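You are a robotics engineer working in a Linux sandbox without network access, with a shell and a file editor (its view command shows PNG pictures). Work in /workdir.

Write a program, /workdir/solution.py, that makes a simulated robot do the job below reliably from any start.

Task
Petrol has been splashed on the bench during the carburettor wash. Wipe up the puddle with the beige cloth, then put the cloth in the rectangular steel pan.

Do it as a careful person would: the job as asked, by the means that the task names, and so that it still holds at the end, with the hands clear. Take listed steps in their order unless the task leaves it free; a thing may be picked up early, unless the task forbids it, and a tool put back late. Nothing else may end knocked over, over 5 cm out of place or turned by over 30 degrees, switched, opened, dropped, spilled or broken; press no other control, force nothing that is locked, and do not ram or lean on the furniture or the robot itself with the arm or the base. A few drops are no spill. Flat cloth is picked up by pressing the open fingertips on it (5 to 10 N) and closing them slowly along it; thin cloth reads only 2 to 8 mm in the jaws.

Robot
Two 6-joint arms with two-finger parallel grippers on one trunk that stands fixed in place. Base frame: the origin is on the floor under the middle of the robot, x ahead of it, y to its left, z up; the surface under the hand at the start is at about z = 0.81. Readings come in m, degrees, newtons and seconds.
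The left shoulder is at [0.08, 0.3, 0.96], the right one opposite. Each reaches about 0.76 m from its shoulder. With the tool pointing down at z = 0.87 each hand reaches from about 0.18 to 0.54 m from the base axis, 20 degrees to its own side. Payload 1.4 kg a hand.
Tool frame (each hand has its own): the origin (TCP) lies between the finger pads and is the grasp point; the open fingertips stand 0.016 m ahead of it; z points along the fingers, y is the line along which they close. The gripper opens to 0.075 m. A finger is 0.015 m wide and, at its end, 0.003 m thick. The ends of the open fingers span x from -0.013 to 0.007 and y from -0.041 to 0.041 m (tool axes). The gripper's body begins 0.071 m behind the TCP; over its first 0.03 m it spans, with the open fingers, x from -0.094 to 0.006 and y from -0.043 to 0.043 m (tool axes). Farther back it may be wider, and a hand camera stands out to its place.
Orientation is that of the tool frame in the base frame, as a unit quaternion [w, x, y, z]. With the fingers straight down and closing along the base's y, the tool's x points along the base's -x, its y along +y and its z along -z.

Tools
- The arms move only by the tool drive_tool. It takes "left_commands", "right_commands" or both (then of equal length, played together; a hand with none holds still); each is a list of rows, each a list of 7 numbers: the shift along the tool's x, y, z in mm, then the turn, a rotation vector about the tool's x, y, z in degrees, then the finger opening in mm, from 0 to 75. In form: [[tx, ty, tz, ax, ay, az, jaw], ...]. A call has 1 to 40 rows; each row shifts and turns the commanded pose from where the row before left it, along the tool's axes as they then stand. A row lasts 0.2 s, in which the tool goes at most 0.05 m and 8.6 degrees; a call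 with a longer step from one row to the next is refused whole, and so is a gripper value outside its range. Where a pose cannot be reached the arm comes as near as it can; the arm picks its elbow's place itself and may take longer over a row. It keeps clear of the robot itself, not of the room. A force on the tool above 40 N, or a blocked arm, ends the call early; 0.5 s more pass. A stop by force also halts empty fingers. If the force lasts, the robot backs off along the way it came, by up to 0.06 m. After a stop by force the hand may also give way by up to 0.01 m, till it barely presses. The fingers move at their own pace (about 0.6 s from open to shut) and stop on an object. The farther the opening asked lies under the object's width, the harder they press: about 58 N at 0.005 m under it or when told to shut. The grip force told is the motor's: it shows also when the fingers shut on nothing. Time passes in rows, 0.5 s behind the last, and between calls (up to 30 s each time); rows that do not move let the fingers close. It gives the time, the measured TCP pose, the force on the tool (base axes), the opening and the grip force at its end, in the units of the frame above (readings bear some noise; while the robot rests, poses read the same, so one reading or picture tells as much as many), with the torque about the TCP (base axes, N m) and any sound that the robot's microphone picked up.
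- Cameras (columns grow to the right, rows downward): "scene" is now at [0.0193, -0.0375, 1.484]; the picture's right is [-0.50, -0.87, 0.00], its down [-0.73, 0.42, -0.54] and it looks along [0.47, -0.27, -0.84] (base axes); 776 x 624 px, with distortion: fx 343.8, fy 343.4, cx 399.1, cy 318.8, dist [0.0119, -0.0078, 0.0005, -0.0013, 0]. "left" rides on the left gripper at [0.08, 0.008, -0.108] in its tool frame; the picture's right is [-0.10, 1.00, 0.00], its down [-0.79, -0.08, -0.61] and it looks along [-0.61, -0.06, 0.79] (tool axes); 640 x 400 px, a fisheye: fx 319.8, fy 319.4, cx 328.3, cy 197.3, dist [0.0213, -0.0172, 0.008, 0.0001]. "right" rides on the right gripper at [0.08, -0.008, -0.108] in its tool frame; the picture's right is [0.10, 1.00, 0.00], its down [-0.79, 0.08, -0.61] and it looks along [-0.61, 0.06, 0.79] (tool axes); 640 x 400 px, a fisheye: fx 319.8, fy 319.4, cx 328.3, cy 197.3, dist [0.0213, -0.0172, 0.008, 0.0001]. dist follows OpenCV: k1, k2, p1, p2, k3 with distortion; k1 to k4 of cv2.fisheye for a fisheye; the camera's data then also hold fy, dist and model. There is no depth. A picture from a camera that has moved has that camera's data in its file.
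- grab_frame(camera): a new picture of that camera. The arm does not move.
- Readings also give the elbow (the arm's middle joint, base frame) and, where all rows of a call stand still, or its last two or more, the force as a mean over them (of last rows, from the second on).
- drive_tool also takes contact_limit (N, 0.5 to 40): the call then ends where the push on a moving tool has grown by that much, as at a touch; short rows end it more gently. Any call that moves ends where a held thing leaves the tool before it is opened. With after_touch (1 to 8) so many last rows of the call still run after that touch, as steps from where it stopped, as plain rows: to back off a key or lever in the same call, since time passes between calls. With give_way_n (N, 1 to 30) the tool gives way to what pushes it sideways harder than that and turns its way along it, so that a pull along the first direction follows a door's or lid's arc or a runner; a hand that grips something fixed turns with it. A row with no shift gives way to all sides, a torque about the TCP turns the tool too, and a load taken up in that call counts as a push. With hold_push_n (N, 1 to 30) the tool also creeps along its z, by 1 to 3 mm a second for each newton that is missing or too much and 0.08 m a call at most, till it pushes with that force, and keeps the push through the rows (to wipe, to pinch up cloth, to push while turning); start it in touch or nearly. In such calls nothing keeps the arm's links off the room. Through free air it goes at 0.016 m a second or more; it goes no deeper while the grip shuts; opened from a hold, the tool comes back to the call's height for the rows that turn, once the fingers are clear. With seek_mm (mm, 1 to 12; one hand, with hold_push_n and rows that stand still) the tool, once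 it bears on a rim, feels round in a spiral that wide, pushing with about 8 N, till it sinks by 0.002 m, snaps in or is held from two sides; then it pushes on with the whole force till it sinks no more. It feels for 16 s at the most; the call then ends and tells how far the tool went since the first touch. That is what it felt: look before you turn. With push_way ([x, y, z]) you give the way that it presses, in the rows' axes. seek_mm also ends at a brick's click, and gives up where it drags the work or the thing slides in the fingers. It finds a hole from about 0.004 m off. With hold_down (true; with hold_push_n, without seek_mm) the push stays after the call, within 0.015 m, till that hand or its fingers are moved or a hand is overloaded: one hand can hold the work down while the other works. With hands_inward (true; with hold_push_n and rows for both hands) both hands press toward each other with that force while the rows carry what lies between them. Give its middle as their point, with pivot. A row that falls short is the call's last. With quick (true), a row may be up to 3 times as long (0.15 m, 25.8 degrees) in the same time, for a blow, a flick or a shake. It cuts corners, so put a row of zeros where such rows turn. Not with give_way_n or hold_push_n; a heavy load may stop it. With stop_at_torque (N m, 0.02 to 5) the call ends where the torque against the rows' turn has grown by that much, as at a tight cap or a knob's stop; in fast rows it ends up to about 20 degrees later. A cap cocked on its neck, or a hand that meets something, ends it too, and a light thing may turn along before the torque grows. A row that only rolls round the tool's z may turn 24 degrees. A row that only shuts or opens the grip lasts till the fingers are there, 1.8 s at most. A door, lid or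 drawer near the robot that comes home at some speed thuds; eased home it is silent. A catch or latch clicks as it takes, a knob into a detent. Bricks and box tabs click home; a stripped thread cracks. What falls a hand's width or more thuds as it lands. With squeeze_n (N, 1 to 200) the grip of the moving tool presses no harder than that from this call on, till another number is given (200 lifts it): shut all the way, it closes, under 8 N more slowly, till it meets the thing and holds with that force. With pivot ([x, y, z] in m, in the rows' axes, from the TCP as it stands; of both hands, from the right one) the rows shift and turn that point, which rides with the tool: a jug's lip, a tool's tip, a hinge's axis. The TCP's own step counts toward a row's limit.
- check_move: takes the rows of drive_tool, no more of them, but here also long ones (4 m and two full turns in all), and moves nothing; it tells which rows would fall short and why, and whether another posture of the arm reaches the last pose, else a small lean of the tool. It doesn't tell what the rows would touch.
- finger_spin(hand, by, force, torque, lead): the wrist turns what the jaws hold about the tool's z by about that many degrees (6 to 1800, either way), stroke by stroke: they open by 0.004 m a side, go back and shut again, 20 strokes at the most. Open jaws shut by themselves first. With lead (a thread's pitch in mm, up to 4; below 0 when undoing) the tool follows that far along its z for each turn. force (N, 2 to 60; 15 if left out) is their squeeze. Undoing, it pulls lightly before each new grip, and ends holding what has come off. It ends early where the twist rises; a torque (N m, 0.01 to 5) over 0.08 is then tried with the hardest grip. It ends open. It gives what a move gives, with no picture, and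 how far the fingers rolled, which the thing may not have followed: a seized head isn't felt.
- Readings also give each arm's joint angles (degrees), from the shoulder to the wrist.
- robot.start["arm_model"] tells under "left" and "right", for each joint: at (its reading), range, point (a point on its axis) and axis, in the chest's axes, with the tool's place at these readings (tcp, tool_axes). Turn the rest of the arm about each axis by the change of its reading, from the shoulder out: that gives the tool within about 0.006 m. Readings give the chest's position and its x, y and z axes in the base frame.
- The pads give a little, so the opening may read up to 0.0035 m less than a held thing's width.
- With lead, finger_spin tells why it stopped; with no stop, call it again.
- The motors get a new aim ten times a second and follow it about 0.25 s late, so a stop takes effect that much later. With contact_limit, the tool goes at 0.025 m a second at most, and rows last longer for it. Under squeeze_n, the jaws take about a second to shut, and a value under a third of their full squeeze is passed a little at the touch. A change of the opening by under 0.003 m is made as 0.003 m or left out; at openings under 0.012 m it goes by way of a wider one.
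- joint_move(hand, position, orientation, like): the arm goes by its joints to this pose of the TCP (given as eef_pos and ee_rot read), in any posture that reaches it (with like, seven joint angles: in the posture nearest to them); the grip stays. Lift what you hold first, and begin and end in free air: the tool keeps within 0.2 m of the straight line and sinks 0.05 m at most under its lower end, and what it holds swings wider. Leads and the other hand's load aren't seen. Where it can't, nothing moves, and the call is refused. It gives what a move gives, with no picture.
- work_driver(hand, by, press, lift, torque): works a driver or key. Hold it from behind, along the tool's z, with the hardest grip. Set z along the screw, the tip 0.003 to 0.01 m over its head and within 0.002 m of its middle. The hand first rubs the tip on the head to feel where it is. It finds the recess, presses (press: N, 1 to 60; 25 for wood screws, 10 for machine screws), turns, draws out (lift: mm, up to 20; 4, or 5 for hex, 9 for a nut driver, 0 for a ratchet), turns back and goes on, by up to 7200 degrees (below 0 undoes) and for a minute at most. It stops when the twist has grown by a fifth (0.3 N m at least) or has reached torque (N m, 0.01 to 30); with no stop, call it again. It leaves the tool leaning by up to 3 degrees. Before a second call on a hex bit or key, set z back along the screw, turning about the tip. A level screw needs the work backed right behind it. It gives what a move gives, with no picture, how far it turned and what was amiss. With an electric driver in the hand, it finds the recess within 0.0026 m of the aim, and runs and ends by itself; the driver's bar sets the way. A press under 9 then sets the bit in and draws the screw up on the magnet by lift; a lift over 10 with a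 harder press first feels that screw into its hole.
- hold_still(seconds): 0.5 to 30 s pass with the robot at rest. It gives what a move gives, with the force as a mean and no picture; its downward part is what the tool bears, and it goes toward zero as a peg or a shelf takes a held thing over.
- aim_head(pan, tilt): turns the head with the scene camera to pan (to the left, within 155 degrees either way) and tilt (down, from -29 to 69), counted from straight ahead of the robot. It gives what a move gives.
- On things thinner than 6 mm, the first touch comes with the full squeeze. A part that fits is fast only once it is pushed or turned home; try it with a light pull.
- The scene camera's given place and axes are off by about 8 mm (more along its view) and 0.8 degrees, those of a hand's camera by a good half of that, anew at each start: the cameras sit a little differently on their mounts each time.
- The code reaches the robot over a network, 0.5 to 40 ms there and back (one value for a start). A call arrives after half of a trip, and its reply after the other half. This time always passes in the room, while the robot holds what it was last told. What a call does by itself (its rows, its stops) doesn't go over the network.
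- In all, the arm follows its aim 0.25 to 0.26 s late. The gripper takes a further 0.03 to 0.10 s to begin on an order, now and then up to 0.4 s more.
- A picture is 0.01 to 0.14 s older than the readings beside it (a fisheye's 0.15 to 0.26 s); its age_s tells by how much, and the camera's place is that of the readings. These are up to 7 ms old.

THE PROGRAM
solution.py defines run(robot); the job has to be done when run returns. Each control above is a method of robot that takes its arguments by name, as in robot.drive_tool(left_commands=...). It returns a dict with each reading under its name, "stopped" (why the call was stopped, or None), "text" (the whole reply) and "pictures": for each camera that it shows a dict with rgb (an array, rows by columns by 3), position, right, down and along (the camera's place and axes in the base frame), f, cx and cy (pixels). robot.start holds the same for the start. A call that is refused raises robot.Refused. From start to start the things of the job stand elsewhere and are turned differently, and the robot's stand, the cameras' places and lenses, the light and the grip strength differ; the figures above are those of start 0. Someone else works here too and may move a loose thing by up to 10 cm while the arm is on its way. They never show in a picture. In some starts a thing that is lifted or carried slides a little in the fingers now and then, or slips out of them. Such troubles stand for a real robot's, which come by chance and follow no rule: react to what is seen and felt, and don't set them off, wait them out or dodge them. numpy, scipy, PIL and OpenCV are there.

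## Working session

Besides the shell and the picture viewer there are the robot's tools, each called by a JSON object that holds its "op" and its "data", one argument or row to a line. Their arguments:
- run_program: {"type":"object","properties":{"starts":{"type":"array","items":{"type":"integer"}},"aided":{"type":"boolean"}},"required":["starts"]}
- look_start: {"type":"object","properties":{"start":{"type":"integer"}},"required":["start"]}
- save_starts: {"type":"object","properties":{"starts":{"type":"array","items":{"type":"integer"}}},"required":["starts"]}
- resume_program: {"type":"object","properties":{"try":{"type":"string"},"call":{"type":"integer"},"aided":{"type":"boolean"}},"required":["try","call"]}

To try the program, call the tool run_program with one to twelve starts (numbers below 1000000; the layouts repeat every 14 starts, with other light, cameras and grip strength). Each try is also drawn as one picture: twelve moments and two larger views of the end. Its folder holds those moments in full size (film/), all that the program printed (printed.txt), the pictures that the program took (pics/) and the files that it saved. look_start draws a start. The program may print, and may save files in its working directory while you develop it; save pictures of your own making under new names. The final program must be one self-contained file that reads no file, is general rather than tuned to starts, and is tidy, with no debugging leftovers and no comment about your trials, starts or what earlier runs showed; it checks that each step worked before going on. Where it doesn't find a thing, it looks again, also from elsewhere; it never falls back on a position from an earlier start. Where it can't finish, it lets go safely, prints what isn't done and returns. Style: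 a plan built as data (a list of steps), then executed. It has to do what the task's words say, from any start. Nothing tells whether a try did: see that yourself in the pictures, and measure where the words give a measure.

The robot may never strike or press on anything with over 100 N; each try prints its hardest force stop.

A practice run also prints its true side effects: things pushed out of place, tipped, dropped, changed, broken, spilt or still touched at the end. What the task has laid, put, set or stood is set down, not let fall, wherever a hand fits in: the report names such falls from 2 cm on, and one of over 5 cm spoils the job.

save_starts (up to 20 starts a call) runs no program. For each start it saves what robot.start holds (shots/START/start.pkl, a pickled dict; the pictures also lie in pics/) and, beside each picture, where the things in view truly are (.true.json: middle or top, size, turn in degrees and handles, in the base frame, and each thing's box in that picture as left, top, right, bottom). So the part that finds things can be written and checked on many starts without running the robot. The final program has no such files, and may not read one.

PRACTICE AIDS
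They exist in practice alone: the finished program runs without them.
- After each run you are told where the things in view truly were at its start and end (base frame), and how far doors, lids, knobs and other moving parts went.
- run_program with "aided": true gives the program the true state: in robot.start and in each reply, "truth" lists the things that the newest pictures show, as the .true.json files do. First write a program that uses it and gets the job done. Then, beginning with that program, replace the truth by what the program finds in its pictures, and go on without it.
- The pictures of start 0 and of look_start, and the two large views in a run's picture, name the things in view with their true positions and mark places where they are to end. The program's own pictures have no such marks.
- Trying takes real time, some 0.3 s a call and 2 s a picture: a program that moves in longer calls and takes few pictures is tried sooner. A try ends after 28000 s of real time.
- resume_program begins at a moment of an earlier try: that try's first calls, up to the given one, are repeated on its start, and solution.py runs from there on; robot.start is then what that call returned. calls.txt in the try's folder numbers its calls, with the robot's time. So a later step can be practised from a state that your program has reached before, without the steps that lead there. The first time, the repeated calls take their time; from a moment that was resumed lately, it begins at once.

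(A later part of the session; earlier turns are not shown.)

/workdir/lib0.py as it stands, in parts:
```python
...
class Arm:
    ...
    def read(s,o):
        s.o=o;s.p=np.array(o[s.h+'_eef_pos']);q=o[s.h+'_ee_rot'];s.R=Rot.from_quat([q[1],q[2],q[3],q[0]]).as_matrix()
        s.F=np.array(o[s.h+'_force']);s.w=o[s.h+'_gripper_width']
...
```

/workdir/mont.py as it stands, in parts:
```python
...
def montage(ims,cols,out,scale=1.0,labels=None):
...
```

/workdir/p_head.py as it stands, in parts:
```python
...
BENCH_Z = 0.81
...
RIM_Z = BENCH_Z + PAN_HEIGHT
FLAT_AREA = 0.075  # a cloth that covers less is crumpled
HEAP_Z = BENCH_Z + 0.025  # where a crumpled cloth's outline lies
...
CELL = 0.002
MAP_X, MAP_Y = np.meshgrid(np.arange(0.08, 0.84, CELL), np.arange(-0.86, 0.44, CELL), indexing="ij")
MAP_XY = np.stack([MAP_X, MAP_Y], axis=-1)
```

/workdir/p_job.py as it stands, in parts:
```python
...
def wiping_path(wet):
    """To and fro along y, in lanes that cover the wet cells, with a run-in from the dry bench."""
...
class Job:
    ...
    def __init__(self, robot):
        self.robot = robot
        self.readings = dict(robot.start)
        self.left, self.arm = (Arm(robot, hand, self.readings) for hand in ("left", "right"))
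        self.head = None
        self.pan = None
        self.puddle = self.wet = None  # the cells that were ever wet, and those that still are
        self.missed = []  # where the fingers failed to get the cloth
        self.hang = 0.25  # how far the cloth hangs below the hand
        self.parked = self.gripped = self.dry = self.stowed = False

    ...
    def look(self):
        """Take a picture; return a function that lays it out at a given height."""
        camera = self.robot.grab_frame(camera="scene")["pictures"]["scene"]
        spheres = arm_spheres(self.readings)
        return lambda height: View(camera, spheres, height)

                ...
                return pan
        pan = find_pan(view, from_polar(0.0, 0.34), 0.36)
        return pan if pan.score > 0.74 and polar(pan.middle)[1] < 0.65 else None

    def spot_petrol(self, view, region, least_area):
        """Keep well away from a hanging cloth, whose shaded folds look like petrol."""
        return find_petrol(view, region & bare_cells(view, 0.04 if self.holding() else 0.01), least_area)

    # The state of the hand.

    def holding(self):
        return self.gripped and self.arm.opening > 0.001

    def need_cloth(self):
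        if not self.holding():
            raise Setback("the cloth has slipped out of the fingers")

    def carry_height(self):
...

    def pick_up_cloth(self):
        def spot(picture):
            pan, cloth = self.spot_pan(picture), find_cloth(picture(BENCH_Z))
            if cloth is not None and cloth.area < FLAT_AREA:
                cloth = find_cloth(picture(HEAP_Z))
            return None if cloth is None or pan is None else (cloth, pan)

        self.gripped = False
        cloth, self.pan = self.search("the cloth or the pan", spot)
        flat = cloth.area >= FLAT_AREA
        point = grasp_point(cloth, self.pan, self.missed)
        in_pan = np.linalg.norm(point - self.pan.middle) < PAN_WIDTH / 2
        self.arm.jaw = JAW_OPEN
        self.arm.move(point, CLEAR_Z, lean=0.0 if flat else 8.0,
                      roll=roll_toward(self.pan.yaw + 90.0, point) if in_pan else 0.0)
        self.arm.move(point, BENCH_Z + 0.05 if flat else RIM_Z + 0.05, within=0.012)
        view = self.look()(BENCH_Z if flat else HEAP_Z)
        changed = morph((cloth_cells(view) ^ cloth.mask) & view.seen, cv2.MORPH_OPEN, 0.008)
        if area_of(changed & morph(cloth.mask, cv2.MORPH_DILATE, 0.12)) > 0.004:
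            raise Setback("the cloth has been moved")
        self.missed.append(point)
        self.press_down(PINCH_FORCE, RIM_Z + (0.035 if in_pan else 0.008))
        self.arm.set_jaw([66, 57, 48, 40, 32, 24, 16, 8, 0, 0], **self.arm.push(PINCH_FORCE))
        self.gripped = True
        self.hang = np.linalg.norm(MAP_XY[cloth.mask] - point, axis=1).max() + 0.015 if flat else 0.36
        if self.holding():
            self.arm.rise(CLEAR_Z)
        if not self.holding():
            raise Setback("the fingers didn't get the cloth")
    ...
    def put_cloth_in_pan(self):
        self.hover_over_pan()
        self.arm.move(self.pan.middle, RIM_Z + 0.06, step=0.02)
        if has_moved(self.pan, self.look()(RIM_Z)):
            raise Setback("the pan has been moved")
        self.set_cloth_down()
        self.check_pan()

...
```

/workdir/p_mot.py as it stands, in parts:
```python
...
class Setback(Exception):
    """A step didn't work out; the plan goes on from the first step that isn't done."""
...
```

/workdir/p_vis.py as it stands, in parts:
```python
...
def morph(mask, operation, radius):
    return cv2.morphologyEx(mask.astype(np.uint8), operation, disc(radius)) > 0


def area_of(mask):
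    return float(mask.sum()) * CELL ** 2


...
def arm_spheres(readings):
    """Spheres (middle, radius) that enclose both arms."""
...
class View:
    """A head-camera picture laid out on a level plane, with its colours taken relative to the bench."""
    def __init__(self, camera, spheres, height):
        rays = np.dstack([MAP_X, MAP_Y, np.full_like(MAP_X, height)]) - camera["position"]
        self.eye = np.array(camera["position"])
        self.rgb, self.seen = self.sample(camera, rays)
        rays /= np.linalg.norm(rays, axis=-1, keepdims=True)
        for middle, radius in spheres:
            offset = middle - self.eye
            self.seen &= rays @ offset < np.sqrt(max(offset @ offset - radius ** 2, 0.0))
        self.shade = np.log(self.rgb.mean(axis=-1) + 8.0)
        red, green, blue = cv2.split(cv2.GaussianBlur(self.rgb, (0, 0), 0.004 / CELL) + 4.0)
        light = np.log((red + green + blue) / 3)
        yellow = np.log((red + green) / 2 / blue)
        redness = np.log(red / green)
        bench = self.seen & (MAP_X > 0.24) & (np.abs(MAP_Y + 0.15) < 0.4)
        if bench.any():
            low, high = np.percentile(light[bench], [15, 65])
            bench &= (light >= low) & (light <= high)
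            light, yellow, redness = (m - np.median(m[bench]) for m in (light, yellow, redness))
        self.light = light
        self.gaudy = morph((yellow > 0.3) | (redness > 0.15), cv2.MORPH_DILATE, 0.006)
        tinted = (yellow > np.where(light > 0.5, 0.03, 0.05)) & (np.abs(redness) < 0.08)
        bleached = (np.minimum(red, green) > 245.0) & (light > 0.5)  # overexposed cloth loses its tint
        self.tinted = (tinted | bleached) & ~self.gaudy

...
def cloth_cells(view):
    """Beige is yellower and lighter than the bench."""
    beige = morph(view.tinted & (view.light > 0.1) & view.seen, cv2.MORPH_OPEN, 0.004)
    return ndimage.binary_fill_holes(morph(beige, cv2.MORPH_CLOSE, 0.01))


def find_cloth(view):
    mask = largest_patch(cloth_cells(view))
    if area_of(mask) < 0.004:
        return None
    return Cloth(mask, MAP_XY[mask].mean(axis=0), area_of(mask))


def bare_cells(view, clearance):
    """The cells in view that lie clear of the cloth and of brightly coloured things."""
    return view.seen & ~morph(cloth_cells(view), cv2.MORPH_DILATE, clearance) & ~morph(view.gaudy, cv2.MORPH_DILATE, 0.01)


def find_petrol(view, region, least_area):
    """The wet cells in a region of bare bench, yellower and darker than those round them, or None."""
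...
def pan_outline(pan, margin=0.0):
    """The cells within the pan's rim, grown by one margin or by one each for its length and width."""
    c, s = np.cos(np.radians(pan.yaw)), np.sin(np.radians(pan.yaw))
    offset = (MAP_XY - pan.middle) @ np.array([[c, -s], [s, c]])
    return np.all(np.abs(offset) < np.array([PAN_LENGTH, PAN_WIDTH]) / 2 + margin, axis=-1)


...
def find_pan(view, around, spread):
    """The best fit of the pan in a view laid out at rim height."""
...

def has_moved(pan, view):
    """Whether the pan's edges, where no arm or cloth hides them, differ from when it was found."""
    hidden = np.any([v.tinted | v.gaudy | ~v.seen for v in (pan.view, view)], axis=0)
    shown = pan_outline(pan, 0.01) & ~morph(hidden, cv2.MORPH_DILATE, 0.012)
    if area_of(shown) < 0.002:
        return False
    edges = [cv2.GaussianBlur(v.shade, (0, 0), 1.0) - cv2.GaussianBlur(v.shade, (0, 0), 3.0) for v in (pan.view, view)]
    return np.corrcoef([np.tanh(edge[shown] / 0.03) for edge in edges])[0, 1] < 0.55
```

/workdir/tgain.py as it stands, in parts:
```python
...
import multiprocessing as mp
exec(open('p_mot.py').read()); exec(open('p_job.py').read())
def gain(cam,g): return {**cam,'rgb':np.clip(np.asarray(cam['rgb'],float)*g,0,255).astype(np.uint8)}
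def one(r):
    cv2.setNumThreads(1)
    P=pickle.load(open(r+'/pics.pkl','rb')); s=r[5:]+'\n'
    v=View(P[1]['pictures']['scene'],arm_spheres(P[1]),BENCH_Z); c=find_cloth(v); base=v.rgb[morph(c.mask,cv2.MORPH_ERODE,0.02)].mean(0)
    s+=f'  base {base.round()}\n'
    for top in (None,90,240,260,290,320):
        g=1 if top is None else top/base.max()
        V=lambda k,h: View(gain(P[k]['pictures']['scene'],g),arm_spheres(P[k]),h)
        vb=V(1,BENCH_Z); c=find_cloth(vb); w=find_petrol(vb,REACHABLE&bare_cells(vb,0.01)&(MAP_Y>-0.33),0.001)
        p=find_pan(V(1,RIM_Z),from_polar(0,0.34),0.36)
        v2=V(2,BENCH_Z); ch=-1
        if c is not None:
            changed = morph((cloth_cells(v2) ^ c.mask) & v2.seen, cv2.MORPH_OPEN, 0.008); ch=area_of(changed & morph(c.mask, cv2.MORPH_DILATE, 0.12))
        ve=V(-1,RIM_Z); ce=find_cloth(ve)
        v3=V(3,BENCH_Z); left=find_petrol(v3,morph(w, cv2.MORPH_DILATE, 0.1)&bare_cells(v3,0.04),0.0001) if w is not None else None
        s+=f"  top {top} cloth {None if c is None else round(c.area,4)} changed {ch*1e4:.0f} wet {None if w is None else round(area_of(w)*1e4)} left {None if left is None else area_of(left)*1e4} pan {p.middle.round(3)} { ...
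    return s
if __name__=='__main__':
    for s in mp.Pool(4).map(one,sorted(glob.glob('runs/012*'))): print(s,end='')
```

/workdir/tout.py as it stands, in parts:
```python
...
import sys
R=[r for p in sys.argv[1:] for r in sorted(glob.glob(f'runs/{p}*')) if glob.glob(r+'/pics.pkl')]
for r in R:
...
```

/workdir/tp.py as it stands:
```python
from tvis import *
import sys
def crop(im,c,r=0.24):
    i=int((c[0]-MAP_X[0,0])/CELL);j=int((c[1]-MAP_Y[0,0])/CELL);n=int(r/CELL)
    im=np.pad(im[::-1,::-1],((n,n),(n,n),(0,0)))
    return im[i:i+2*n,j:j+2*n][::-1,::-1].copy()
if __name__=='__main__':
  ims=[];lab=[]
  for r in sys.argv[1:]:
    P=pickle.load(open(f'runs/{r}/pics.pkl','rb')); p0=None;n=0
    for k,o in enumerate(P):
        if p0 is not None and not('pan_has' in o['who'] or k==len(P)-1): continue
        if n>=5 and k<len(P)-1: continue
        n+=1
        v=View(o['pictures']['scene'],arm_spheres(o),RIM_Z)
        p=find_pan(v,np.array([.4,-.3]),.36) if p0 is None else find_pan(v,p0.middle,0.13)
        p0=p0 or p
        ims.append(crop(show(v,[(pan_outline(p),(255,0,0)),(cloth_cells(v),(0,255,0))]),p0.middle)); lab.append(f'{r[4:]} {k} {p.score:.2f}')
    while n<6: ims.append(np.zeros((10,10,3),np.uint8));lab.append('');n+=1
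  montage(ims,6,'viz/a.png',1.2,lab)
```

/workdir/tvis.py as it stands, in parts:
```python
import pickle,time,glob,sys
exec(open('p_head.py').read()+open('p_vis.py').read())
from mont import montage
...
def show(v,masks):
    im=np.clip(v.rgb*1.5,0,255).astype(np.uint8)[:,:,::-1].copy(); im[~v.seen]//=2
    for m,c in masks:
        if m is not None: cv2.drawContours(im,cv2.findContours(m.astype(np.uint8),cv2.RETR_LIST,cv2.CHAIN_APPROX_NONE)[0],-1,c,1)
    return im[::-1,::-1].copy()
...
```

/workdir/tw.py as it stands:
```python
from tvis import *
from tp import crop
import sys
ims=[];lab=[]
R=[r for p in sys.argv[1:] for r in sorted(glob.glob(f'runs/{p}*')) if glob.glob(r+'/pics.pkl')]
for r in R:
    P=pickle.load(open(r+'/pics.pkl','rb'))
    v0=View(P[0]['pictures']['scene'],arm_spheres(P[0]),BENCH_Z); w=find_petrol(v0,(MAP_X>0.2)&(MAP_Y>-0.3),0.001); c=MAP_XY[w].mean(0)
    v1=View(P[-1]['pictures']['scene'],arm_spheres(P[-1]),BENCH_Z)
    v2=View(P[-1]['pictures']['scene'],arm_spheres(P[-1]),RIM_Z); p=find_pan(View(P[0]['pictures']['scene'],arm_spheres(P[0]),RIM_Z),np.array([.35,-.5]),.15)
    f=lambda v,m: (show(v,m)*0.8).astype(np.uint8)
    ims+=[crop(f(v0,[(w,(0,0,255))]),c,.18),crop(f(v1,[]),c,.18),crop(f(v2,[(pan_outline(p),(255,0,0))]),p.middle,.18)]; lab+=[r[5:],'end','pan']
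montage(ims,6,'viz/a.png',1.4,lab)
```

View /workdir/viz/a.png

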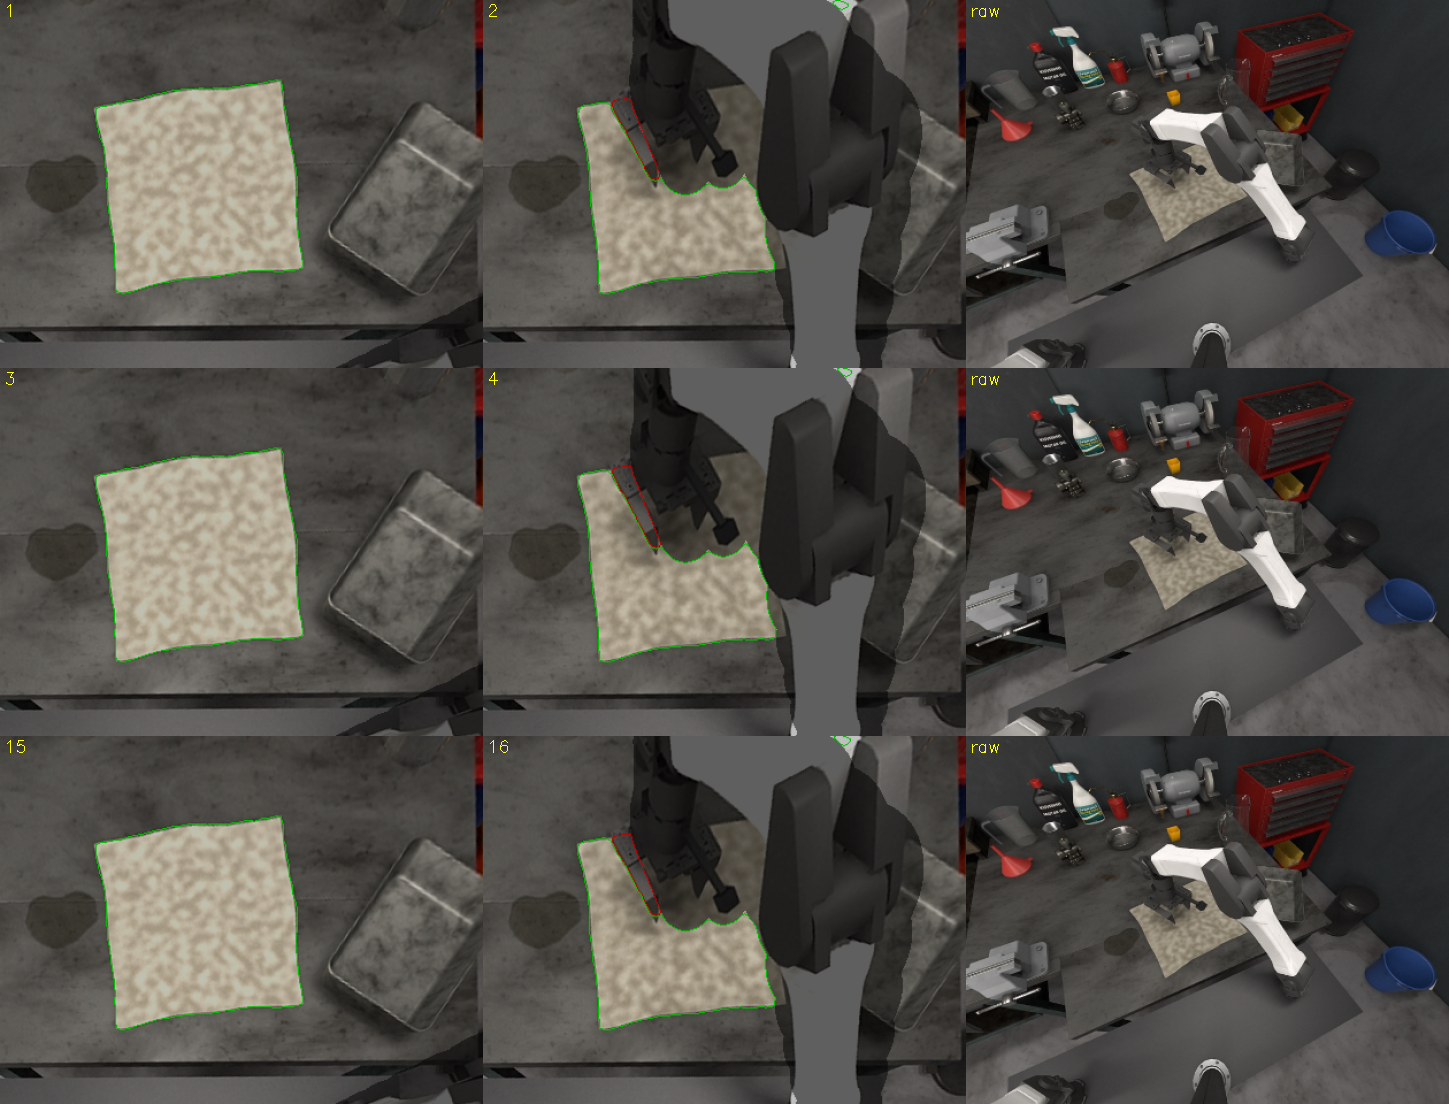

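```bash
cd /workdir && python3 - <<'E'
s = open('p_vis.py').read()
s = s.replace('''        bleached = (np.minimum(red, green) > 245.0) & (light > 0.5)  # overexposed cloth loses its tint
''', '''        # Overexposed cloth loses its tint; the white arm is lighter still, or lies next to its mask.
        bleached = (np.minimum(red, green) > 245.0) & (light > 0.5) & (light < 0.95) & self.well_seen
''')
s = s.replace('''        self.shade = np.log(''', '''        self.well_seen = morph(self.seen, cv2.MORPH_ERODE, 0.03)  # the arm is never quite where it is read
        self.shade = np.log(''')
s = s.replace('''def bare_cells(''', '''def cloth_has_moved(cloth, view):
    """Whether the cloth's outline, well away from the arm, differs from when it was found."""
    changed = morph((cloth_cells(view) ^ cloth.mask) & view.well_seen, cv2.MORPH_OPEN, 0.008)
    return area_of(changed & morph(cloth.mask, cv2.MORPH_DILATE, 0.12)) > 0.004


def bare_cells(''')
s = s.replace("def has_moved(", "def pan_has_moved(")
open('p_vis.py','w').write(s)

s = open('p_job.py').read()
s = s.replace("has_moved(", "pan_has_moved(")
old = s[s.index("        view = self.look()(BENCH_Z if flat else HEAP_Z)\n"):s.index("        self.missed.append(point)")]
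s = s.replace(old, '''        if cloth_has_moved(cloth, self.look()(BENCH_Z if flat else HEAP_Z)):
            self.doubt("the cloth", cloth.middle)
''')
s = s.replace('''            raise Setback("the pan has been moved")
''', '''            self.doubt("the pan", self.pan.middle)
''')
s = s.replace('''    # The state of the hand.
''', '''    def doubt(self, what, place):
        """Break off for a fresh look at a thing, unless such a look has just found it in the same place."""
        if np.linalg.norm(place - self.doubted.pop(what, np.inf)) > 0.01:
            self.doubted[what] = place
            raise Setback(f"{what} seems to have been moved")

    # The state of the hand.
''')
s = s.replace('''        self.hang = 0.25 ''', '''        self.doubted = {}  # where things stood when they last seemed to have moved
        self.hang = 0.25 ''')
open('p_job.py','w').write(s)
d = open('p_dev.py').read().replace("has_moved", "pan_has_moved"); open('p_dev.py','w').write(d)
E
sed -i 's/has_moved(/pan_has_moved(/' tgain.py
cat > tmarg.py <<'E'
from tvis import *
import multiprocessing as mp
exec(open('p_mot.py').read()); exec(open('p_job.py').read())
def corr(pan, view):
    hidden = np.any([v.tinted | v.gaudy | ~v.seen for v in (pan.view, view)], axis=0)
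    shown = pan_outline(pan, 0.01) & ~morph(hidden, cv2.MORPH_DILATE, 0.012)
    if area_of(shown) < 0.002: return 'hid'
    edges = [cv2.GaussianBlur(v.shade, (0, 0), 1.0) - cv2.GaussianBlur(v.shade, (0, 0), 3.0) for v in (pan.view, view)]
    return '%.2f'%np.corrcoef([np.tanh(edge[shown] / 0.03) for edge in edges])[0, 1]
def one(r):
    cv2.setNumThreads(1)
    P=pickle.load(open(r+'/pics.pkl','rb')); V=lambda k,h: View(P[k]['pictures']['scene'],arm_spheres(P[k]),h)
    s=r[5:]+' cloth:'
    for k in range(1,len(P)):
        if P[k]['who'].startswith('pick_up_cloth'):
            c=find_cloth(V(k-1,BENCH_Z)); h=BENCH_Z
            if c.area<FLAT_AREA: h=HEAP_Z; c=find_cloth(V(k-1,h))
            v=V(k,h); ch=morph((cloth_cells(v) ^ c.mask) & v.well_seen, cv2.MORPH_OPEN, 0.008)& morph(c.mask, cv2.MORPH_DILATE, 0.12)
            s+=f' {area_of(ch)*1e4:.0f}'
            if k==2:
                det=[sum(cloth_has_moved(c._replace(mask=np.roll(c.mask,(int(d/CELL*np.cos(a)),int(d/CELL*np.sin(a))),(0,1))),v) for a in np.arange(8)*np.pi/4) for d in (0.03,0.05,0.1)]
                s+=f' det{[int(x) for x in det]}'
    p=find_pan(V(0,RIM_Z),np.array([.35,-.5]),.15)
    s+=' pan: '+' '.join(P[k]['who'].replace('search<','')[:3]+'='+corr(p,V(k,RIM_Z)) for k in range(3,len(P)) if P[k]['who'].startswith(('hover','put','search<check_pan')))
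    return s
if __name__=='__main__':
    for s in mp.Pool(4).imap(one,[r for p in sys.argv[1:] for r in sorted(glob.glob(f'runs/{p}*'))]): print(s)
E
python3 tmarg.py 008 010 012 015; python3 tgain.py | grep -E "start|top (290|320)" | cut -c1-150
```

```text
008_start32 cloth: 0 det[8, 8, 8] pan: hov=0.85 put=0.97 che=0.97
008_start33 cloth: 0 det[8, 8, 8] pan: hov=0.92 put=0.90 che=0.96
008_start34 cloth: 0 det[8, 8, 8] pan: hov=0.94 put=0.97 che=0.98
008_start35 cloth: 0 det[8, 8, 8] pan: hov=0.85 put=0.83 che=0.87
008_start36 cloth: 0 det[8, 8, 8] pan: hov=0.93 put=0.95 che=0.96
008_start38 cloth: 0 det[8, 8, 8] pan: hov=0.89 put=0.95 che=0.97
008_start39 cloth: 0 det[8, 8, 8] pan: hov=0.80 put=0.82 che=0.90
008_start41 cloth: 0 det[8, 8, 8] pan: hov=0.93 hov=0.85 hov=0.88 hov=0.89 hov=0.86 hov=0.91 hov=0.90 hov=0.90 hov=0.87 hov=0.92 hov=0.91 hov=0.91 hov=0.90 hov=0.91 hov=0.91 hov=0.91 hov=0.91 hov=0.91 hov=0.91 hov=0.91 hov=0.85 hov=0.91 hov=0.85 hov=0.90
010_start1 cloth: 0 det[8, 8, 8] 0 pan: hov=0.98 put=0.98 che=0.98
010_start10 cloth: 0 det[8, 8, 8] 0 pan: hov=0.81 put=0.89 che=-0.00 hov=0.11 hov=0.11 put=0.08 che=0.15
010_start11 cloth: 0 det[8, 8, 8] 0 pan: hov=0.92 put=0.90 che=0.94 hov=0.94 put=0.87 che=0.96
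010_start13 cloth: 0 det[8, 8, 8] 0 pan: hov=0.91 put=0.97 che=0.98 hov=0.96 put=0.92 che=0.97
010_start14 cloth: 0 det[8, 8, 8] pan: hov=0.95 put=0.94 che=0.98
010_start2 cloth: 0 det[8, 8, 8] 5 5 0 0 5 0 6 5 0 pan: hov=0.91 put=0.92 che=0.93
010_start5 cloth: 0 det[8, 8, 8] 0 pan: hov=0.90 put=0.94 che=0.98 hov=0.97 put=0.84 che=0.97
010_start8 cloth: 0 det[8, 8, 8] 0 pan: hov=0.94 put=0.97 che=0.98
012_start42 cloth: 0 det[8, 8, 8] pan: hov=0.81 put=0.81 che=0.86
012_start43 cloth: 0 det[8, 8, 8] pan: hov=0.93 put=0.96 che=0.97
012_start44 cloth: 0 det[8, 8, 8] pan: hov=0.94 put=0.96 che=0.97
012_start45 cloth: 0 det[8, 8, 8] pan: hov=0.93 put=0.96 che=0.97
012_start46 cloth: 0 det[8, 8, 8] pan: hov=0.87 put=0.90 che=0.87
012_start47 cloth: 0 det[8, 8, 8] pan: hov=0.96 put=0.92 che=0.97
012_start48 cloth: 0 det[8, 8, 8] pan: hov=0.95 put=0.95 che=0.97
012_start49 cloth: 0 det[8, 8, 8] pan: hov=0.88 put=0.87 che=0.92
015_start11 cloth: 0 det[8, 8, 8] 0 pan: hov=0.91 put=0.92 che=0.97 hov=0.94 put=0.89 che=0.97
015_start56 cloth: 0 det[8, 8, 8] pan: hov=0.92 put=0.94 che=0.97
015_start57 cloth: 0 det[8, 8, 8] 0 pan: hov=0.98 put=0.98 che=0.98
015_start58 cloth: 0 det[8, 8, 8] 0 0 0 0 0 0 0 5 pan: hov=0.95 put=0.95 che=0.97
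015_start61 cloth: 0 det[8, 8, 8] 3 pan: hov=0.91 put=0.85 che=0.93 hov=0.92 put=0.85 che=0.94
015_start64 cloth: 0 det[8, 8, 8] 0 pan: hov=0.92 put=0.96 che=0.95
015_start66 cloth: 0 det[8, 8, 8] 0 pan: hov=0.85 put=0.91 che=0.04 hov=-0.02 put=-0.06 che=0.01
015_start69 cloth: 0 det[8, 8, 8] pan: hov=0.93 put=0.94 che=0.96
012_start42
  top 290 cloth 0.0965 changed 0 wet 80 left None pan [ 0.368 -0.521] 0.99 moved [False, False, False] end cloth (0.0171, 0.0)
  top 320 cloth 0.0956 changed 28 wet 81 left None pan [ 0.368 -0.521] 0.99 moved [False, False, False] end cloth (0.016, 0.0)
012_start43
  top 290 cloth 0.0915 changed 7 wet 75 left None pan [ 0.36 -0.51] 0.99 moved [False, False, False] end cloth (0.0142, 0.0)
  top 320 cloth 0.0912 changed 58 wet 75 left None pan [ 0.361 -0.509] 0.99 moved [False, False, False] end cloth (0.0131, 0.0)
012_start44
  top 290 cloth 0.0992 changed 2 wet 77 left None pan [ 0.401 -0.46 ] 1.00 moved [False, False, False] end cloth (0.0199, 0.0)
  top 320 cloth 0.0982 changed 66 wet 77 left None pan [ 0.401 -0.46 ] 0.99 moved [False, False, False] end cloth (0.0195, 0.0)
012_start45
  top 290 cloth 0.0944 changed 4 wet 79 left None pan [ 0.382 -0.534] 0.99 moved [False, False, False] end cloth (0.0187, 0.0)
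  top 320 cloth 0.0938 changed 47 wet 79 left None pan [ 0.382 -0.534] 0.99 moved [False, False, False] end cloth (0.0182, 0.0)
012_start46
  top 290 cloth 0.0987 changed 0 wet 85 left None pan [ 0.299 -0.527] 0.83 moved [False, False, False] end cloth (0.0195, 0.0)
  top 320 cloth 0.0983 changed 46 wet 85 left None pan [ 0.299 -0.527] 0.83 moved [False, False, False] end cloth (0.0179, 0.0)
012_start47
  top 290 cloth 0.0991 changed 0 wet 84 left None pan [ 0.326 -0.484] 0.93 moved [False, False, False] end cloth (0.0174, 0.0)
  top 320 cloth 0.0989 changed 27 wet 84 left None pan [ 0.326 -0.484] 0.93 moved [False, False, False] end cloth (0.017, 0.0)
012_start48
  top 290 cloth 0.1024 changed 0 wet 86 left None pan [ 0.337 -0.533] 0.95 moved [False, False, False] end cloth (0.0199, 0.0)
  top 320 cloth 0.1016 changed 34 wet 87 left None pan [ 0.337 -0.533] 0.95 moved [False, False, False] end cloth (0.0192, 0.0)
012_start49
  top 290 cloth 0.1022 changed 0 wet 83 left None pan [ 0.364 -0.52 ] 0.96 moved [False, False, False] end cloth (0.0183, 0.0)
  top 320 cloth 0.1018 changed 37 wet 83 left None pan [ 0.364 -0.52 ] 0.96 moved [False, False, False] end cloth (0.0179, 0.0)
```

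```bash
cd /workdir && python3 tw.py 015; sed -n '30,200p' runs/015_start66/log.txt | cut -c1-210
```

```text
28 dp=[-1, -2, -2] da=[1, 0, 0] t=59.5 JOINT_MOVE p=[0.4898, 0.1284, 0.8781] F=[-2.3, -3.0, -1.4] w=0.0043 q=[40.7, 47.2, 0.0, 73.7, 20.1, 89.8, 89.0]  (11s)
29 dp=[3, 3, -2] da=[0, 0, 0] t=62.2 follow<move<wipe r n=11  p=[0.3454, -0.0146, 1.0785] F=[2.3, 2.8, 1.0] w=0.0043 q=[37.6, 8.7, 0.0, 78.1, 67.3, 87.2, 83.6]  (40s)
30 dp=[1, 0, -4] da=[1, 0, -1] t=64.5 follow<move<search r n=8  p=[0.3893, -0.2121, 1.1481] F=[5.1, 1.8, 5.1] w=0.0043 q=[5.2, -3.3, 0.0, 75.8, 76.5, 85.1, 80.8]  (32s)
31 picture 3 search<check_bench
32 dp=[0, 3, -2] da=[0, 1, 0] t=67.2 follow<move<hover_over_pan r n=10  p=[0.3465, -0.4953, 1.1504] F=[-0.2, 1.7, -2.4] w=0.0043 q=[-41.3, 1.5, 0.0, 68.3, 75.8, 85.7, 43.3]  (35s)
33 picture 4 hover_over_pan<_h
     moved False
34 dp=[3, -1, 6] da=[-2, -1, 0] t=70.3 follow<move<put_cloth_in_pan r n=12  p=[0.3492, -0.5001, 0.9363] F=[1.0, -1.9, 2.3] w=0.0043 q=[-40.3, 15.9, 0.0, 96.0, 58.6, 88.5, 43.5]  (39s)
35 picture 5 put_cloth_in_pan<run
     moved False
36 dp=[-1, -2, -10] da=[2, 1, 0] t=72.5 follow<move<_set_down r n=8  p=[0.3452, -0.5002, 1.1427] F=[-2.4, 2.9, -6.6] w=0.0043 q=[-41.5, 2.8, 0.0, 68.1, 76.5, 86.9, 43.5]  (26s)
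37 dp=[-5, -1, -2] da=[1, 0, 1] t=73.6 follow<move<_set_down r n=3  p=[0.4258, -0.4995, 1.1499] F=[-7.6, 3.4, -8.6] w=0.0043 q=[-33.9, 16.6, 0.0, 51.2, 76.2, 87.4, 45.2]  (14s)
38 dp=[2, -1, 3] da=[-1, 0, 1] t=76.1 follow<move<_set_down r n=10  p=[0.4322, -0.4998, 0.9732] F=[1.6, -2.1, 0.5] w=0.0043 q=[-33.0, 33.3, 0.0, 62.8, 75.1, 88.5, 45.0]  (35s)
39 dp=[5, 0, -2] da=[-1, 0, 0] t=77.4 follow<move<_set_down r n=4  p=[0.3876, -0.4984, 0.9285] F=[6.5, -4.1, 0.6] w=0.0043 q=[-36.4, 24.2, 0.0, 86.6, 61.0, 88.7, 44.2]  (19s)
40 dp=[-8, 4, 24] da=[1, 1, -1] t=81.5 touch_down<set_cloth_down<_set_down r n=16 {'contact_limit': 8.0} p=[0.374, -0.4943, 0.8655] F=[-0.4, 0.1, 1.4] w=0.0043 q=[-36.8, 26.1, 0.0, 98.5, 48.8, 89.1, 43.3] stopp
41 dp=[-3, 0, 0] da=[2, 1, -1] t=83.0 set_jaw<set_cloth_down<_set_down r n=2  p=[0.3708, -0.4944, 0.8651] F=[-1.6, 0.3, 2.2] w=0.0443 q=[-36.8, 26.1, 0.0, 98.5, 49.4, 89.8, 43.3]  (35s)
42 dp=[2, -3, -10] da=[1, 1, -1] t=84.7 follow<rise<set_cloth_down r n=6  p=[0.3764, -0.4973, 0.9457] F=[1.4, -1.2, -2.0] w=0.0443 q=[-36.8, 23.5, 0.0, 83.4, 66.8, 89.7, 43.6]  (25s)
43 dp=[0, 0, -1] da=[0, 0, 0] t=85.5 JOINT_MOVE p=[0.3762, -0.4972, 0.9451] F=[3.1, -2.4, 0.9] w=0.0443 q=[-36.7, 23.6, 0.0, 83.5, 66.7, 89.8, 43.6]  (4s)
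44 dp=[1, 1, -7] da=[1, 1, 0] t=87.0 follow<move<rise r n=5  p=[0.3769, -0.496, 1.0728] F=[-0.9, 2.3, -4.0] w=0.0443 q=[-37.3, 12.3, 0.0, 70.8, 75.3, 88.0, 44.0]  (1s)
45 dp=[2, -1, 0] da=[0, 0, 0] t=89.3 follow<move<search r n=9  p=[0.1708, -0.5698, 1.0797] F=[2.6, -4.7, 4.9] w=0.0443 q=[-67.9, -3.2, 0.0, 84.9, 75.5, 89.7, 0.0]  (3s)
46 picture 6 search<check_pan
     moved True
     pan [ 0.362 -0.497] 97.0 0.83
47 dp=[2, -1, 0] da=[0, 0, 0] t=90.7 follow<move<search r n=1  p=[0.1708, -0.5698, 1.0796] F=[2.3, -1.8, 2.3] w=0.0443 q=[-67.9, -3.2, 0.0, 84.9, 75.5, 89.7, 0.0]  (1s)
48 picture 7 search<pick_up_cloth
     moved False
49 dp=[-2, -1, 1] da=[0, 0, 0] t=95.1 follow<move<pick_up_cloth r n=18  p=[0.4101, -0.5031, 1.0808] F=[-7.2, 3.8, -7.0] w=0.075 q=[-26.1, 18.7, 0.0, 60.9, 75.1, 91.5, -33.1]  (4s)
50 dp=[20, -12, 30] da=[5, -6, 0] t=96.9 follow<move<pick_up_cloth r n=6  p=[0.4317, -0.5137, 0.95] F=[2.7, -1.3, 10.6] w=0.075 q=[-26.2, 28.4, 0.0, 75.7, 60.1, 91.2, -33.3]  (3s)
51 dp=[36, -21, 41] da=[7, -10, 0] t=97.6 follow<move<pick_up_cloth r n=1  p=[0.4359, -0.5159, 0.9429] F=[3.5, -2.1, 11.3] w=0.075 q=[-26.2, 24.9, 0.0, 83.2, 51.3, 91.1, -33.3]  (2s)
52 dp=[4, -6, 5] da=[2, -2, 0] t=98.3 follow<move<pick_up_cloth r n=1  p=[0.3903, -0.4925, 0.8934] F=[-1.7, 0.1, 0.1] w=0.075 q=[-26.2, 24.5, 0.0, 94.0, 50.9, 91.1, -33.4]  (6s)
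53 picture 8 pick_up_cloth<run
54 dp=[2, -4, 62] da=[1, -1, 0] t=100.4 touch_down<press_down<_press r n=14 {'contact_limit': 5.0} p=[0.3875, -0.4906, 0.8723] F=[0.6, -0.8, 0.7] w=0.075 q=[-26.1, 26.2, 0.0, 96.6, 47.9, 91.1, -33.3] stopped in
55 dp=[1, 0, -5] da=[2, -1, 0] t=102.1 set_jaw<press_down<_press r n=6 {'hold_push_n': 7.0} p=[0.3885, -0.491, 0.8676] F=[-0.4, -0.2, 5.0] w=0.075 q=[-26.1, 26.3, 0.0, 97.6, 46.2, 91.1, -33.3]  (39s)
56 dp=[-4, -2, -6] da=[2, -1, 0] t=105.7 set_jaw<pick_up_cloth<run r n=10 {'hold_push_n': 7.0} p=[0.3844, -0.4933, 0.8615] F=[-1.4, 0.4, 7.9] w=0.017 q=[-26.2, 26.5, 0.0, 98.7, 45.1, 92.1, -33.3]  (90s)
57 dp=[0, 2, -26] da=[1, 0, 0] t=107.4 follow<rise<pick_up_cloth r n=6  p=[0.3842, -0.4908, 0.9257] F=[2.8, -2.4, -2.8] w=0.0164 q=[-26.1, 23.9, 0.0, 87.4, 60.4, 91.7, -32.6]  (62s)
58 dp=[0, 0, -1] da=[0, 0, 0] t=108.1 JOINT_MOVE p=[0.3838, -0.4909, 0.925] F=[0.3, 0.6, -1.0] w=0.0164 q=[-26.1, 24.0, 0.0, 87.5, 60.4, 91.7, -32.6]  (22s)
59 dp=[-3, 3, -10] da=[-2, 2, 0] t=109.9 follow<move<rise r n=6  p=[0.3809, -0.4874, 1.0696] F=[5.6, -2.4, 2.9] w=0.0164 q=[-26.2, 13.8, 0.0, 69.0, 76.1, 90.9, -32.8]  (47s)
60 dp=[-1, 6, -8] da=[-2, 1, 0] t=111.9 follow<move<rise r n=7  p=[0.3801, -0.4815, 1.2524] F=[-5.7, 0.7, -10.0] w=0.0158 q=[-24.3, 6.6, 0.0, 43.3, 77.3, 93.4, -32.9]  (51s)
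61 dp=[1, 0, -6] da=[1, 1, -2] t=115.4 follow<move<hover_over_pan r n=15  p=[0.3629, -0.4968, 1.2543] F=[1.6, -3.5, 5.0] w=0.0143 q=[-40.5, 3.3, 0.0, 48.3, 75.7, 84.0, 43.1]  (108s)
62 picture 9 hover_over_pan<_h
     moved False
63 dp=[5, -2, 6] da=[-2, 0, 0] t=119.5 follow<move<put_cloth_in_pan r n=17  p=[0.3677, -0.4994, 0.9361] F=[2.8, -2.7, 1.4] w=0.0139 q=[-38.6, 19.0, 0.0, 92.1, 59.3, 88.2, 44.2]  (106s)
64 picture 10 put_cloth_in_pan<run
     moved False
65 dp=[9, -5, 17] da=[-3, -1, 0] t=123.7 touch_down<set_cloth_down<_set_down r n=16 {'contact_limit': 8.0} p=[0.3713, -0.5019, 0.8577] F=[0.6, -0.9, 6.7] w=0.0139 q=[-38.5, 23.4, 0.0, 104.6, 41.1, 88.2, 44.2]  
66 dp=[2, 1, 5] da=[-4, -1, -1] t=125.5 set_jaw<set_cloth_down<_set_down r n=2  p=[0.3736, -0.5012, 0.8632] F=[0.4, 0.2, 0.6] w=0.045 q=[-38.7, 22.9, 0.0, 104.2, 41.5, 87.2, 43.9]  (37s)
     ["right hand out of reach, approached as far as the arm can: row 1 (row 1: the arm can't take that pose from this posture; short by 0.0 m and 4.0 degrees)"]
67 dp=[-18, 9, -29] da=[-3, -1, 0] t=127.2 follow<rise<set_cloth_down r n=6  p=[0.3558, -0.4926, 0.9245] F=[-0.4, 1.6, -2.6] w=0.045 q=[-39.3, 15.5, 0.0, 99.6, 54.2, 87.1, 43.0]  (32s)
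68 dp=[0, 0, 0] da=[0, 0, 0] t=127.9 JOINT_MOVE p=[0.3558, -0.4924, 0.9241] F=[0.3, -0.8, -0.8] w=0.045 q=[-39.3, 15.5, 0.0, 99.6, 54.1, 87.2, 43.0]  (6s)
69 dp=[1, 1, -6] da=[1, 1, 0] t=129.6 follow<move<rise r n=6  p=[0.3565, -0.4914, 1.0741] F=[-0.3, 1.5, -4.6] w=0.045 q=[-38.7, 8.4, 0.0, 75.0, 75.7, 88.1, 44.4]  (2s)
70 dp=[3, -1, -1] da=[0, 0, 0] t=132.0 follow<move<search r n=9  p=[0.1713, -0.5695, 1.0793] F=[4.0, -5.2, 4.8] w=0.045 q=[-67.8, -3.3, 0.0, 85.1, 75.3, 89.8, 0.5]  (2s)
71 picture 11 search<check_pan
     moved False
```

View /workdir/viz/a.png

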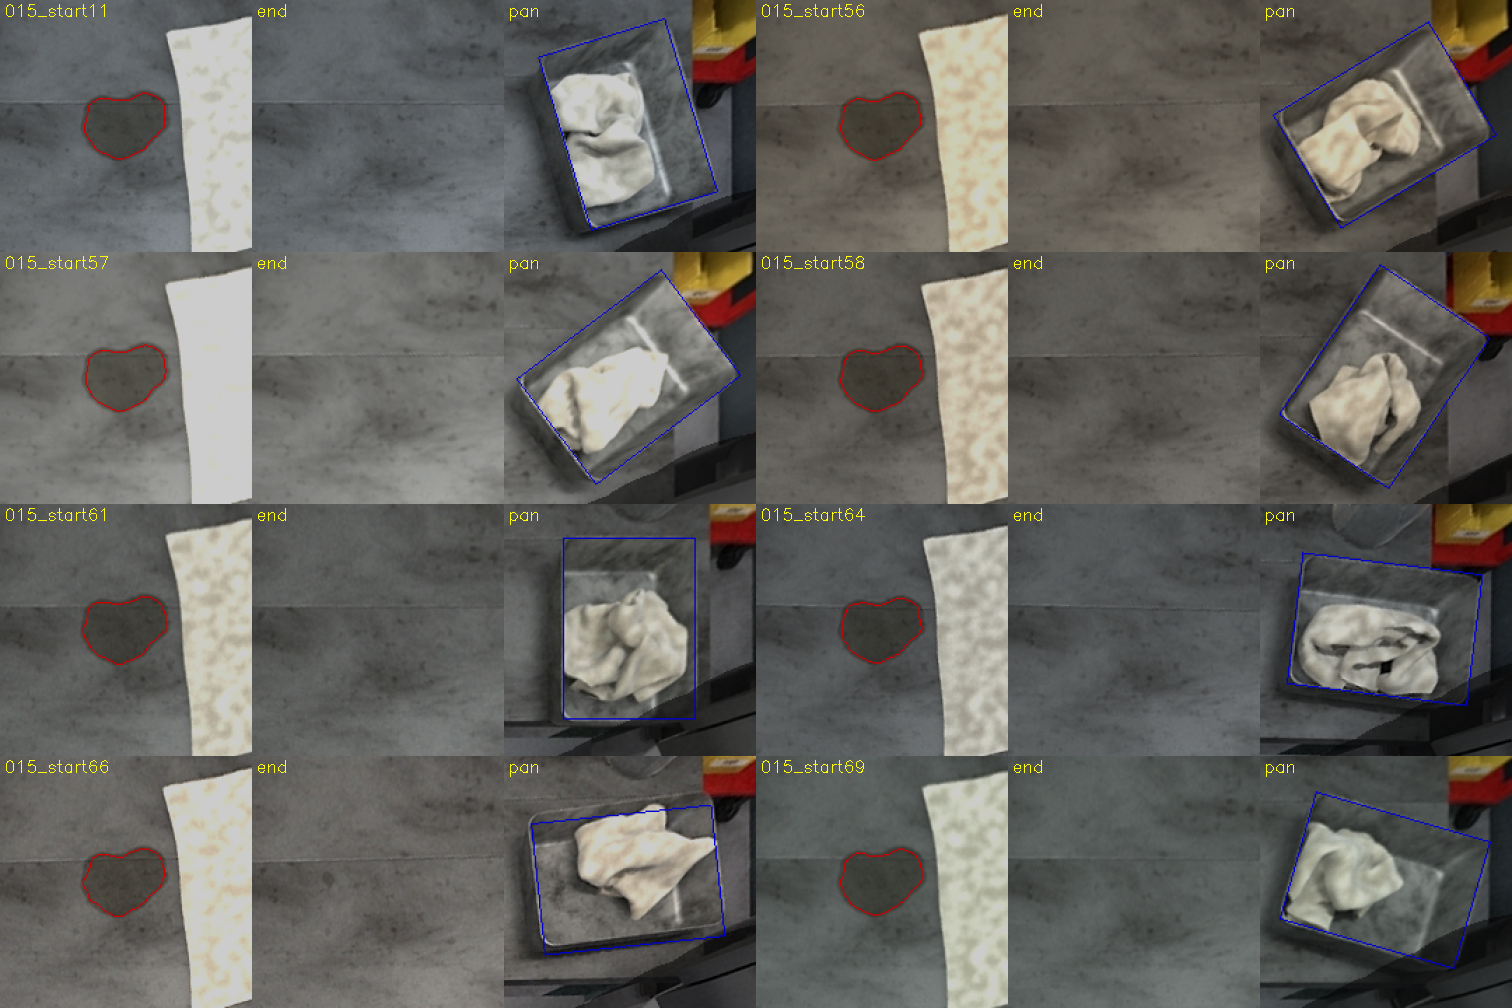

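```bash
cd /workdir && cat > t66.py <<'E'
from tvis import *
from tp import crop
exec(open('p_mot.py').read()); exec(open('p_job.py').read())
ims=[];lab=[]
for r in sys.argv[1:]:
  P=pickle.load(open(r+'/pics.pkl','rb'))
  V=lambda k: View(P[k]['pictures']['scene'],arm_spheres(P[k]),BENCH_Z)
  v0=V(0); w=find_petrol(v0,(MAP_X>0.2)&(MAP_Y>-0.3),0.001); c=MAP_XY[w].mean(0); print('puddle',MAP_XY[w].min(0),MAP_XY[w].max(0),[p.round(3) for p in wiping_path(w)])
  for k in (0,3,len(P)-1):
    v=V(k); left=find_petrol(v,morph(w,cv2.MORPH_DILATE,0.1)&bare_cells(v,0.04),0.0)
    print(k,P[k]['who'],None if left is None else (area_of(left)*1e4, MAP_XY[left].mean(0) if left.any() else None))
    ims.append(crop(np.clip(show(v,[(w,(0,0,255))]).astype(float)*1.3,0,255).astype(np.uint8),c,.12)); lab.append(str(k))
    t=np.dstack([(v.tinted*255).astype(np.uint8),np.clip(128+400*(v.light-v0.light),0,255).astype(np.uint8),np.clip(128+400*(v.light-v0.light),0,255).astype(np.uint8)])[::-1,::-1].copy()
    ims.append(crop(t,c,.12)); lab.append('tint/diff')
montage(ims,6,'viz/a.png',2,lab)
E
python3 t66.py runs/015_start66 runs/015_start69; sed -n '20,31p' runs/015_start66/log.txt | cut -c1-230
python3 - <<'E'
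import re,glob,numpy as np
D=[]
for f in sorted(glob.glob('/workdir/runs/01[25]_*/log.txt')):
    for l in open(f):
        m=re.match(r'(\d+) dp=\[(.*?)\] da=\[(.*?)\] t=\S+ (follow<move\S*)',l)
        if m:
            d=np.linalg.norm(eval(m[2])); D.append(d)
            if d>14: print(f[14:25],l[:170].strip())
print(len(D),np.percentile(D,[50,90,99]))
E
```

```text
puddle [0.412 0.006] [0.508 0.122] [array([ 0.412, -0.089]), array([0.412, 0.137]), array([0.453, 0.137]), array([ 0.453, -0.019]), array([ 0.493, -0.019]), array([0.493, 0.137])]
0 search<find_puddle (70.84, array([0.46101637, 0.07100508]))
3 search<check_bench (0.0, None)
11 search<check_pan (0.0, None)
puddle [0.408 0.008] [0.502 0.124] [array([ 0.408, -0.087]), array([0.408, 0.139]), array([0.448, 0.139]), array([ 0.448, -0.017]), array([ 0.487, -0.017]), array([0.487, 0.139])]
0 search<find_puddle (73.12, array([0.45564551, 0.07313239]))
3 search<check_bench (0.0, None)
6 search<check_pan (0.0, None)
18 dp=[-1, 0, -30] da=[0, 1, 0] t=35.3 follow<rise<pick_up_cloth r n=6  p=[0.4642, -0.1769, 0.8861] F=[-0.4, -0.7, -0.7] w=0.0077 q=[16.8, 44.4, 0.0, 64.0, 69.1, 89.8, 0.0]  (23s)
19 dp=[0, -1, 0] da=[0, 0, 0] t=36.0 JOINT_MOVE p=[0.4644, -0.1774, 0.8856] F=[-0.9, 0.0, 0.0] w=0.0077 q=[16.8, 44.4, 0.0, 64.1, 68.9, 89.7, 0.0]  (8s)
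20 dp=[2, 1, -9] da=[0, 1, 0] t=38.0 follow<move<rise r n=7  p=[0.4658, -0.1763, 1.0711] F=[-3.4, -0.9, -4.6] w=0.0077 q=[16.9, 25.0, 0.0, 53.5, 75.8, 89.9, 0.0]  (21s)
21 dp=[0, 0, -7] da=[0, 2, 0] t=39.3 follow<move<rise r n=3  p=[0.466, -0.1767, 1.1451] F=[7.5, 2.7, 6.2] w=0.0077 q=[16.8, 19.5, 0.0, 47.3, 74.8, 89.9, 0.0]  (10s)
22 dp=[2, 0, -2] da=[0, 0, -1] t=42.8 follow<move<wipe r n=15  p=[0.3902, -0.2116, 1.1505] F=[3.7, 0.7, 3.3] w=0.0043 q=[5.3, -3.2, 0.0, 75.4, 76.4, 85.1, 80.4]  (46s)
23 dp=[6, 0, 8] da=[-1, 0, 1] t=45.5 follow<move<wipe r n=11  p=[0.4178, -0.0894, 0.8785] F=[-3.1, -2.2, 2.8] w=0.0043 q=[23.1, 14.8, 0.0, 118.3, 19.7, 86.6, 83.9]  (37s)
24 dp=[15, 3, 53] da=[-4, 0, 1] t=47.4 touch_down<press_down<_press r n=11 {'contact_limit': 5.0} p=[0.4267, -0.0855, 0.8628] F=[0.4, -0.6, 0.5] w=0.0043 q=[23.1, 17.3, 0.0, 120.4, 12.6, 86.6, 84.5] stopped in row 6 (right hand): 
25 dp=[3, 1, -5] da=[-5, -1, 1] t=49.1 set_jaw<press_down<_press r n=6 {'hold_push_n': 5.0} p=[0.4292, -0.0848, 0.8577] F=[-0.8, 0.0, 4.8] w=0.0043 q=[23.1, 18.1, 0.0, 121.1, 10.4, 86.6, 84.5]  (34s)
26 dp=[27, 2, -12] da=[-9, -3, 2] t=57.1 follow<wipe<run r n=37 {'hold_push_n': 5.0} p=[0.5199, 0.1387, 0.8459] F=[-1.8, -5.1, 6.4] w=0.0043 q=[39.6, 58.5, 0.0, 59.1, 25.1, 89.8, 87.2]  (185s)
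27 dp=[-29, -9, -55] da=[-2, -1, 1] t=58.8 follow<rise<wipe r n=6  p=[0.4905, 0.13, 0.8804] F=[6.3, 5.3, -1.9] w=0.0043 q=[40.7, 47.1, 0.0, 73.7, 19.7, 89.6, 88.7]  (40s)
28 dp=[-1, -2, -2] da=[1, 0, 0] t=59.5 JOINT_MOVE p=[0.4898, 0.1284, 0.8781] F=[-2.3, -3.0, -1.4] w=0.0043 q=[40.7, 47.2, 0.0, 73.7, 20.1, 89.8, 89.0]  (11s)
29 dp=[3, 3, -2] da=[0, 0, 0] t=62.2 follow<move<wipe r n=11  p=[0.3454, -0.0146, 1.0785] F=[2.3, 2.8, 1.0] w=0.0043 q=[37.6, 8.7, 0.0, 78.1, 67.3, 87.2, 83.6]  (40s)
015_start58 87 dp=[1, -2, -16] da=[0, 3, 1] t=187.2 follow<move<rise r n=8  p=[0.4242, 0.1581, 1.0643] F=[8.5, 9.6, 4.3] w=0.0192 q=[51.6, 39.0, 0.0, 45.5, 44.0, 90.3, 0.6]  (55s)
015_start66 50 dp=[20, -12, 30] da=[5, -6, 0] t=96.9 follow<move<pick_up_cloth r n=6  p=[0.4317, -0.5137, 0.95] F=[2.7, -1.3, 10.6] w=0.075 q=[-26.2, 28.4, 0.0, 75.7, 60.1, 91.2, -33
015_start66 51 dp=[36, -21, 41] da=[7, -10, 0] t=97.6 follow<move<pick_up_cloth r n=1  p=[0.4359, -0.5159, 0.9429] F=[3.5, -2.1, 11.3] w=0.075 q=[-26.2, 24.9, 0.0, 83.2, 51.3, 91.1,
375 [ 5.          8.30662386 12.55296827]
```

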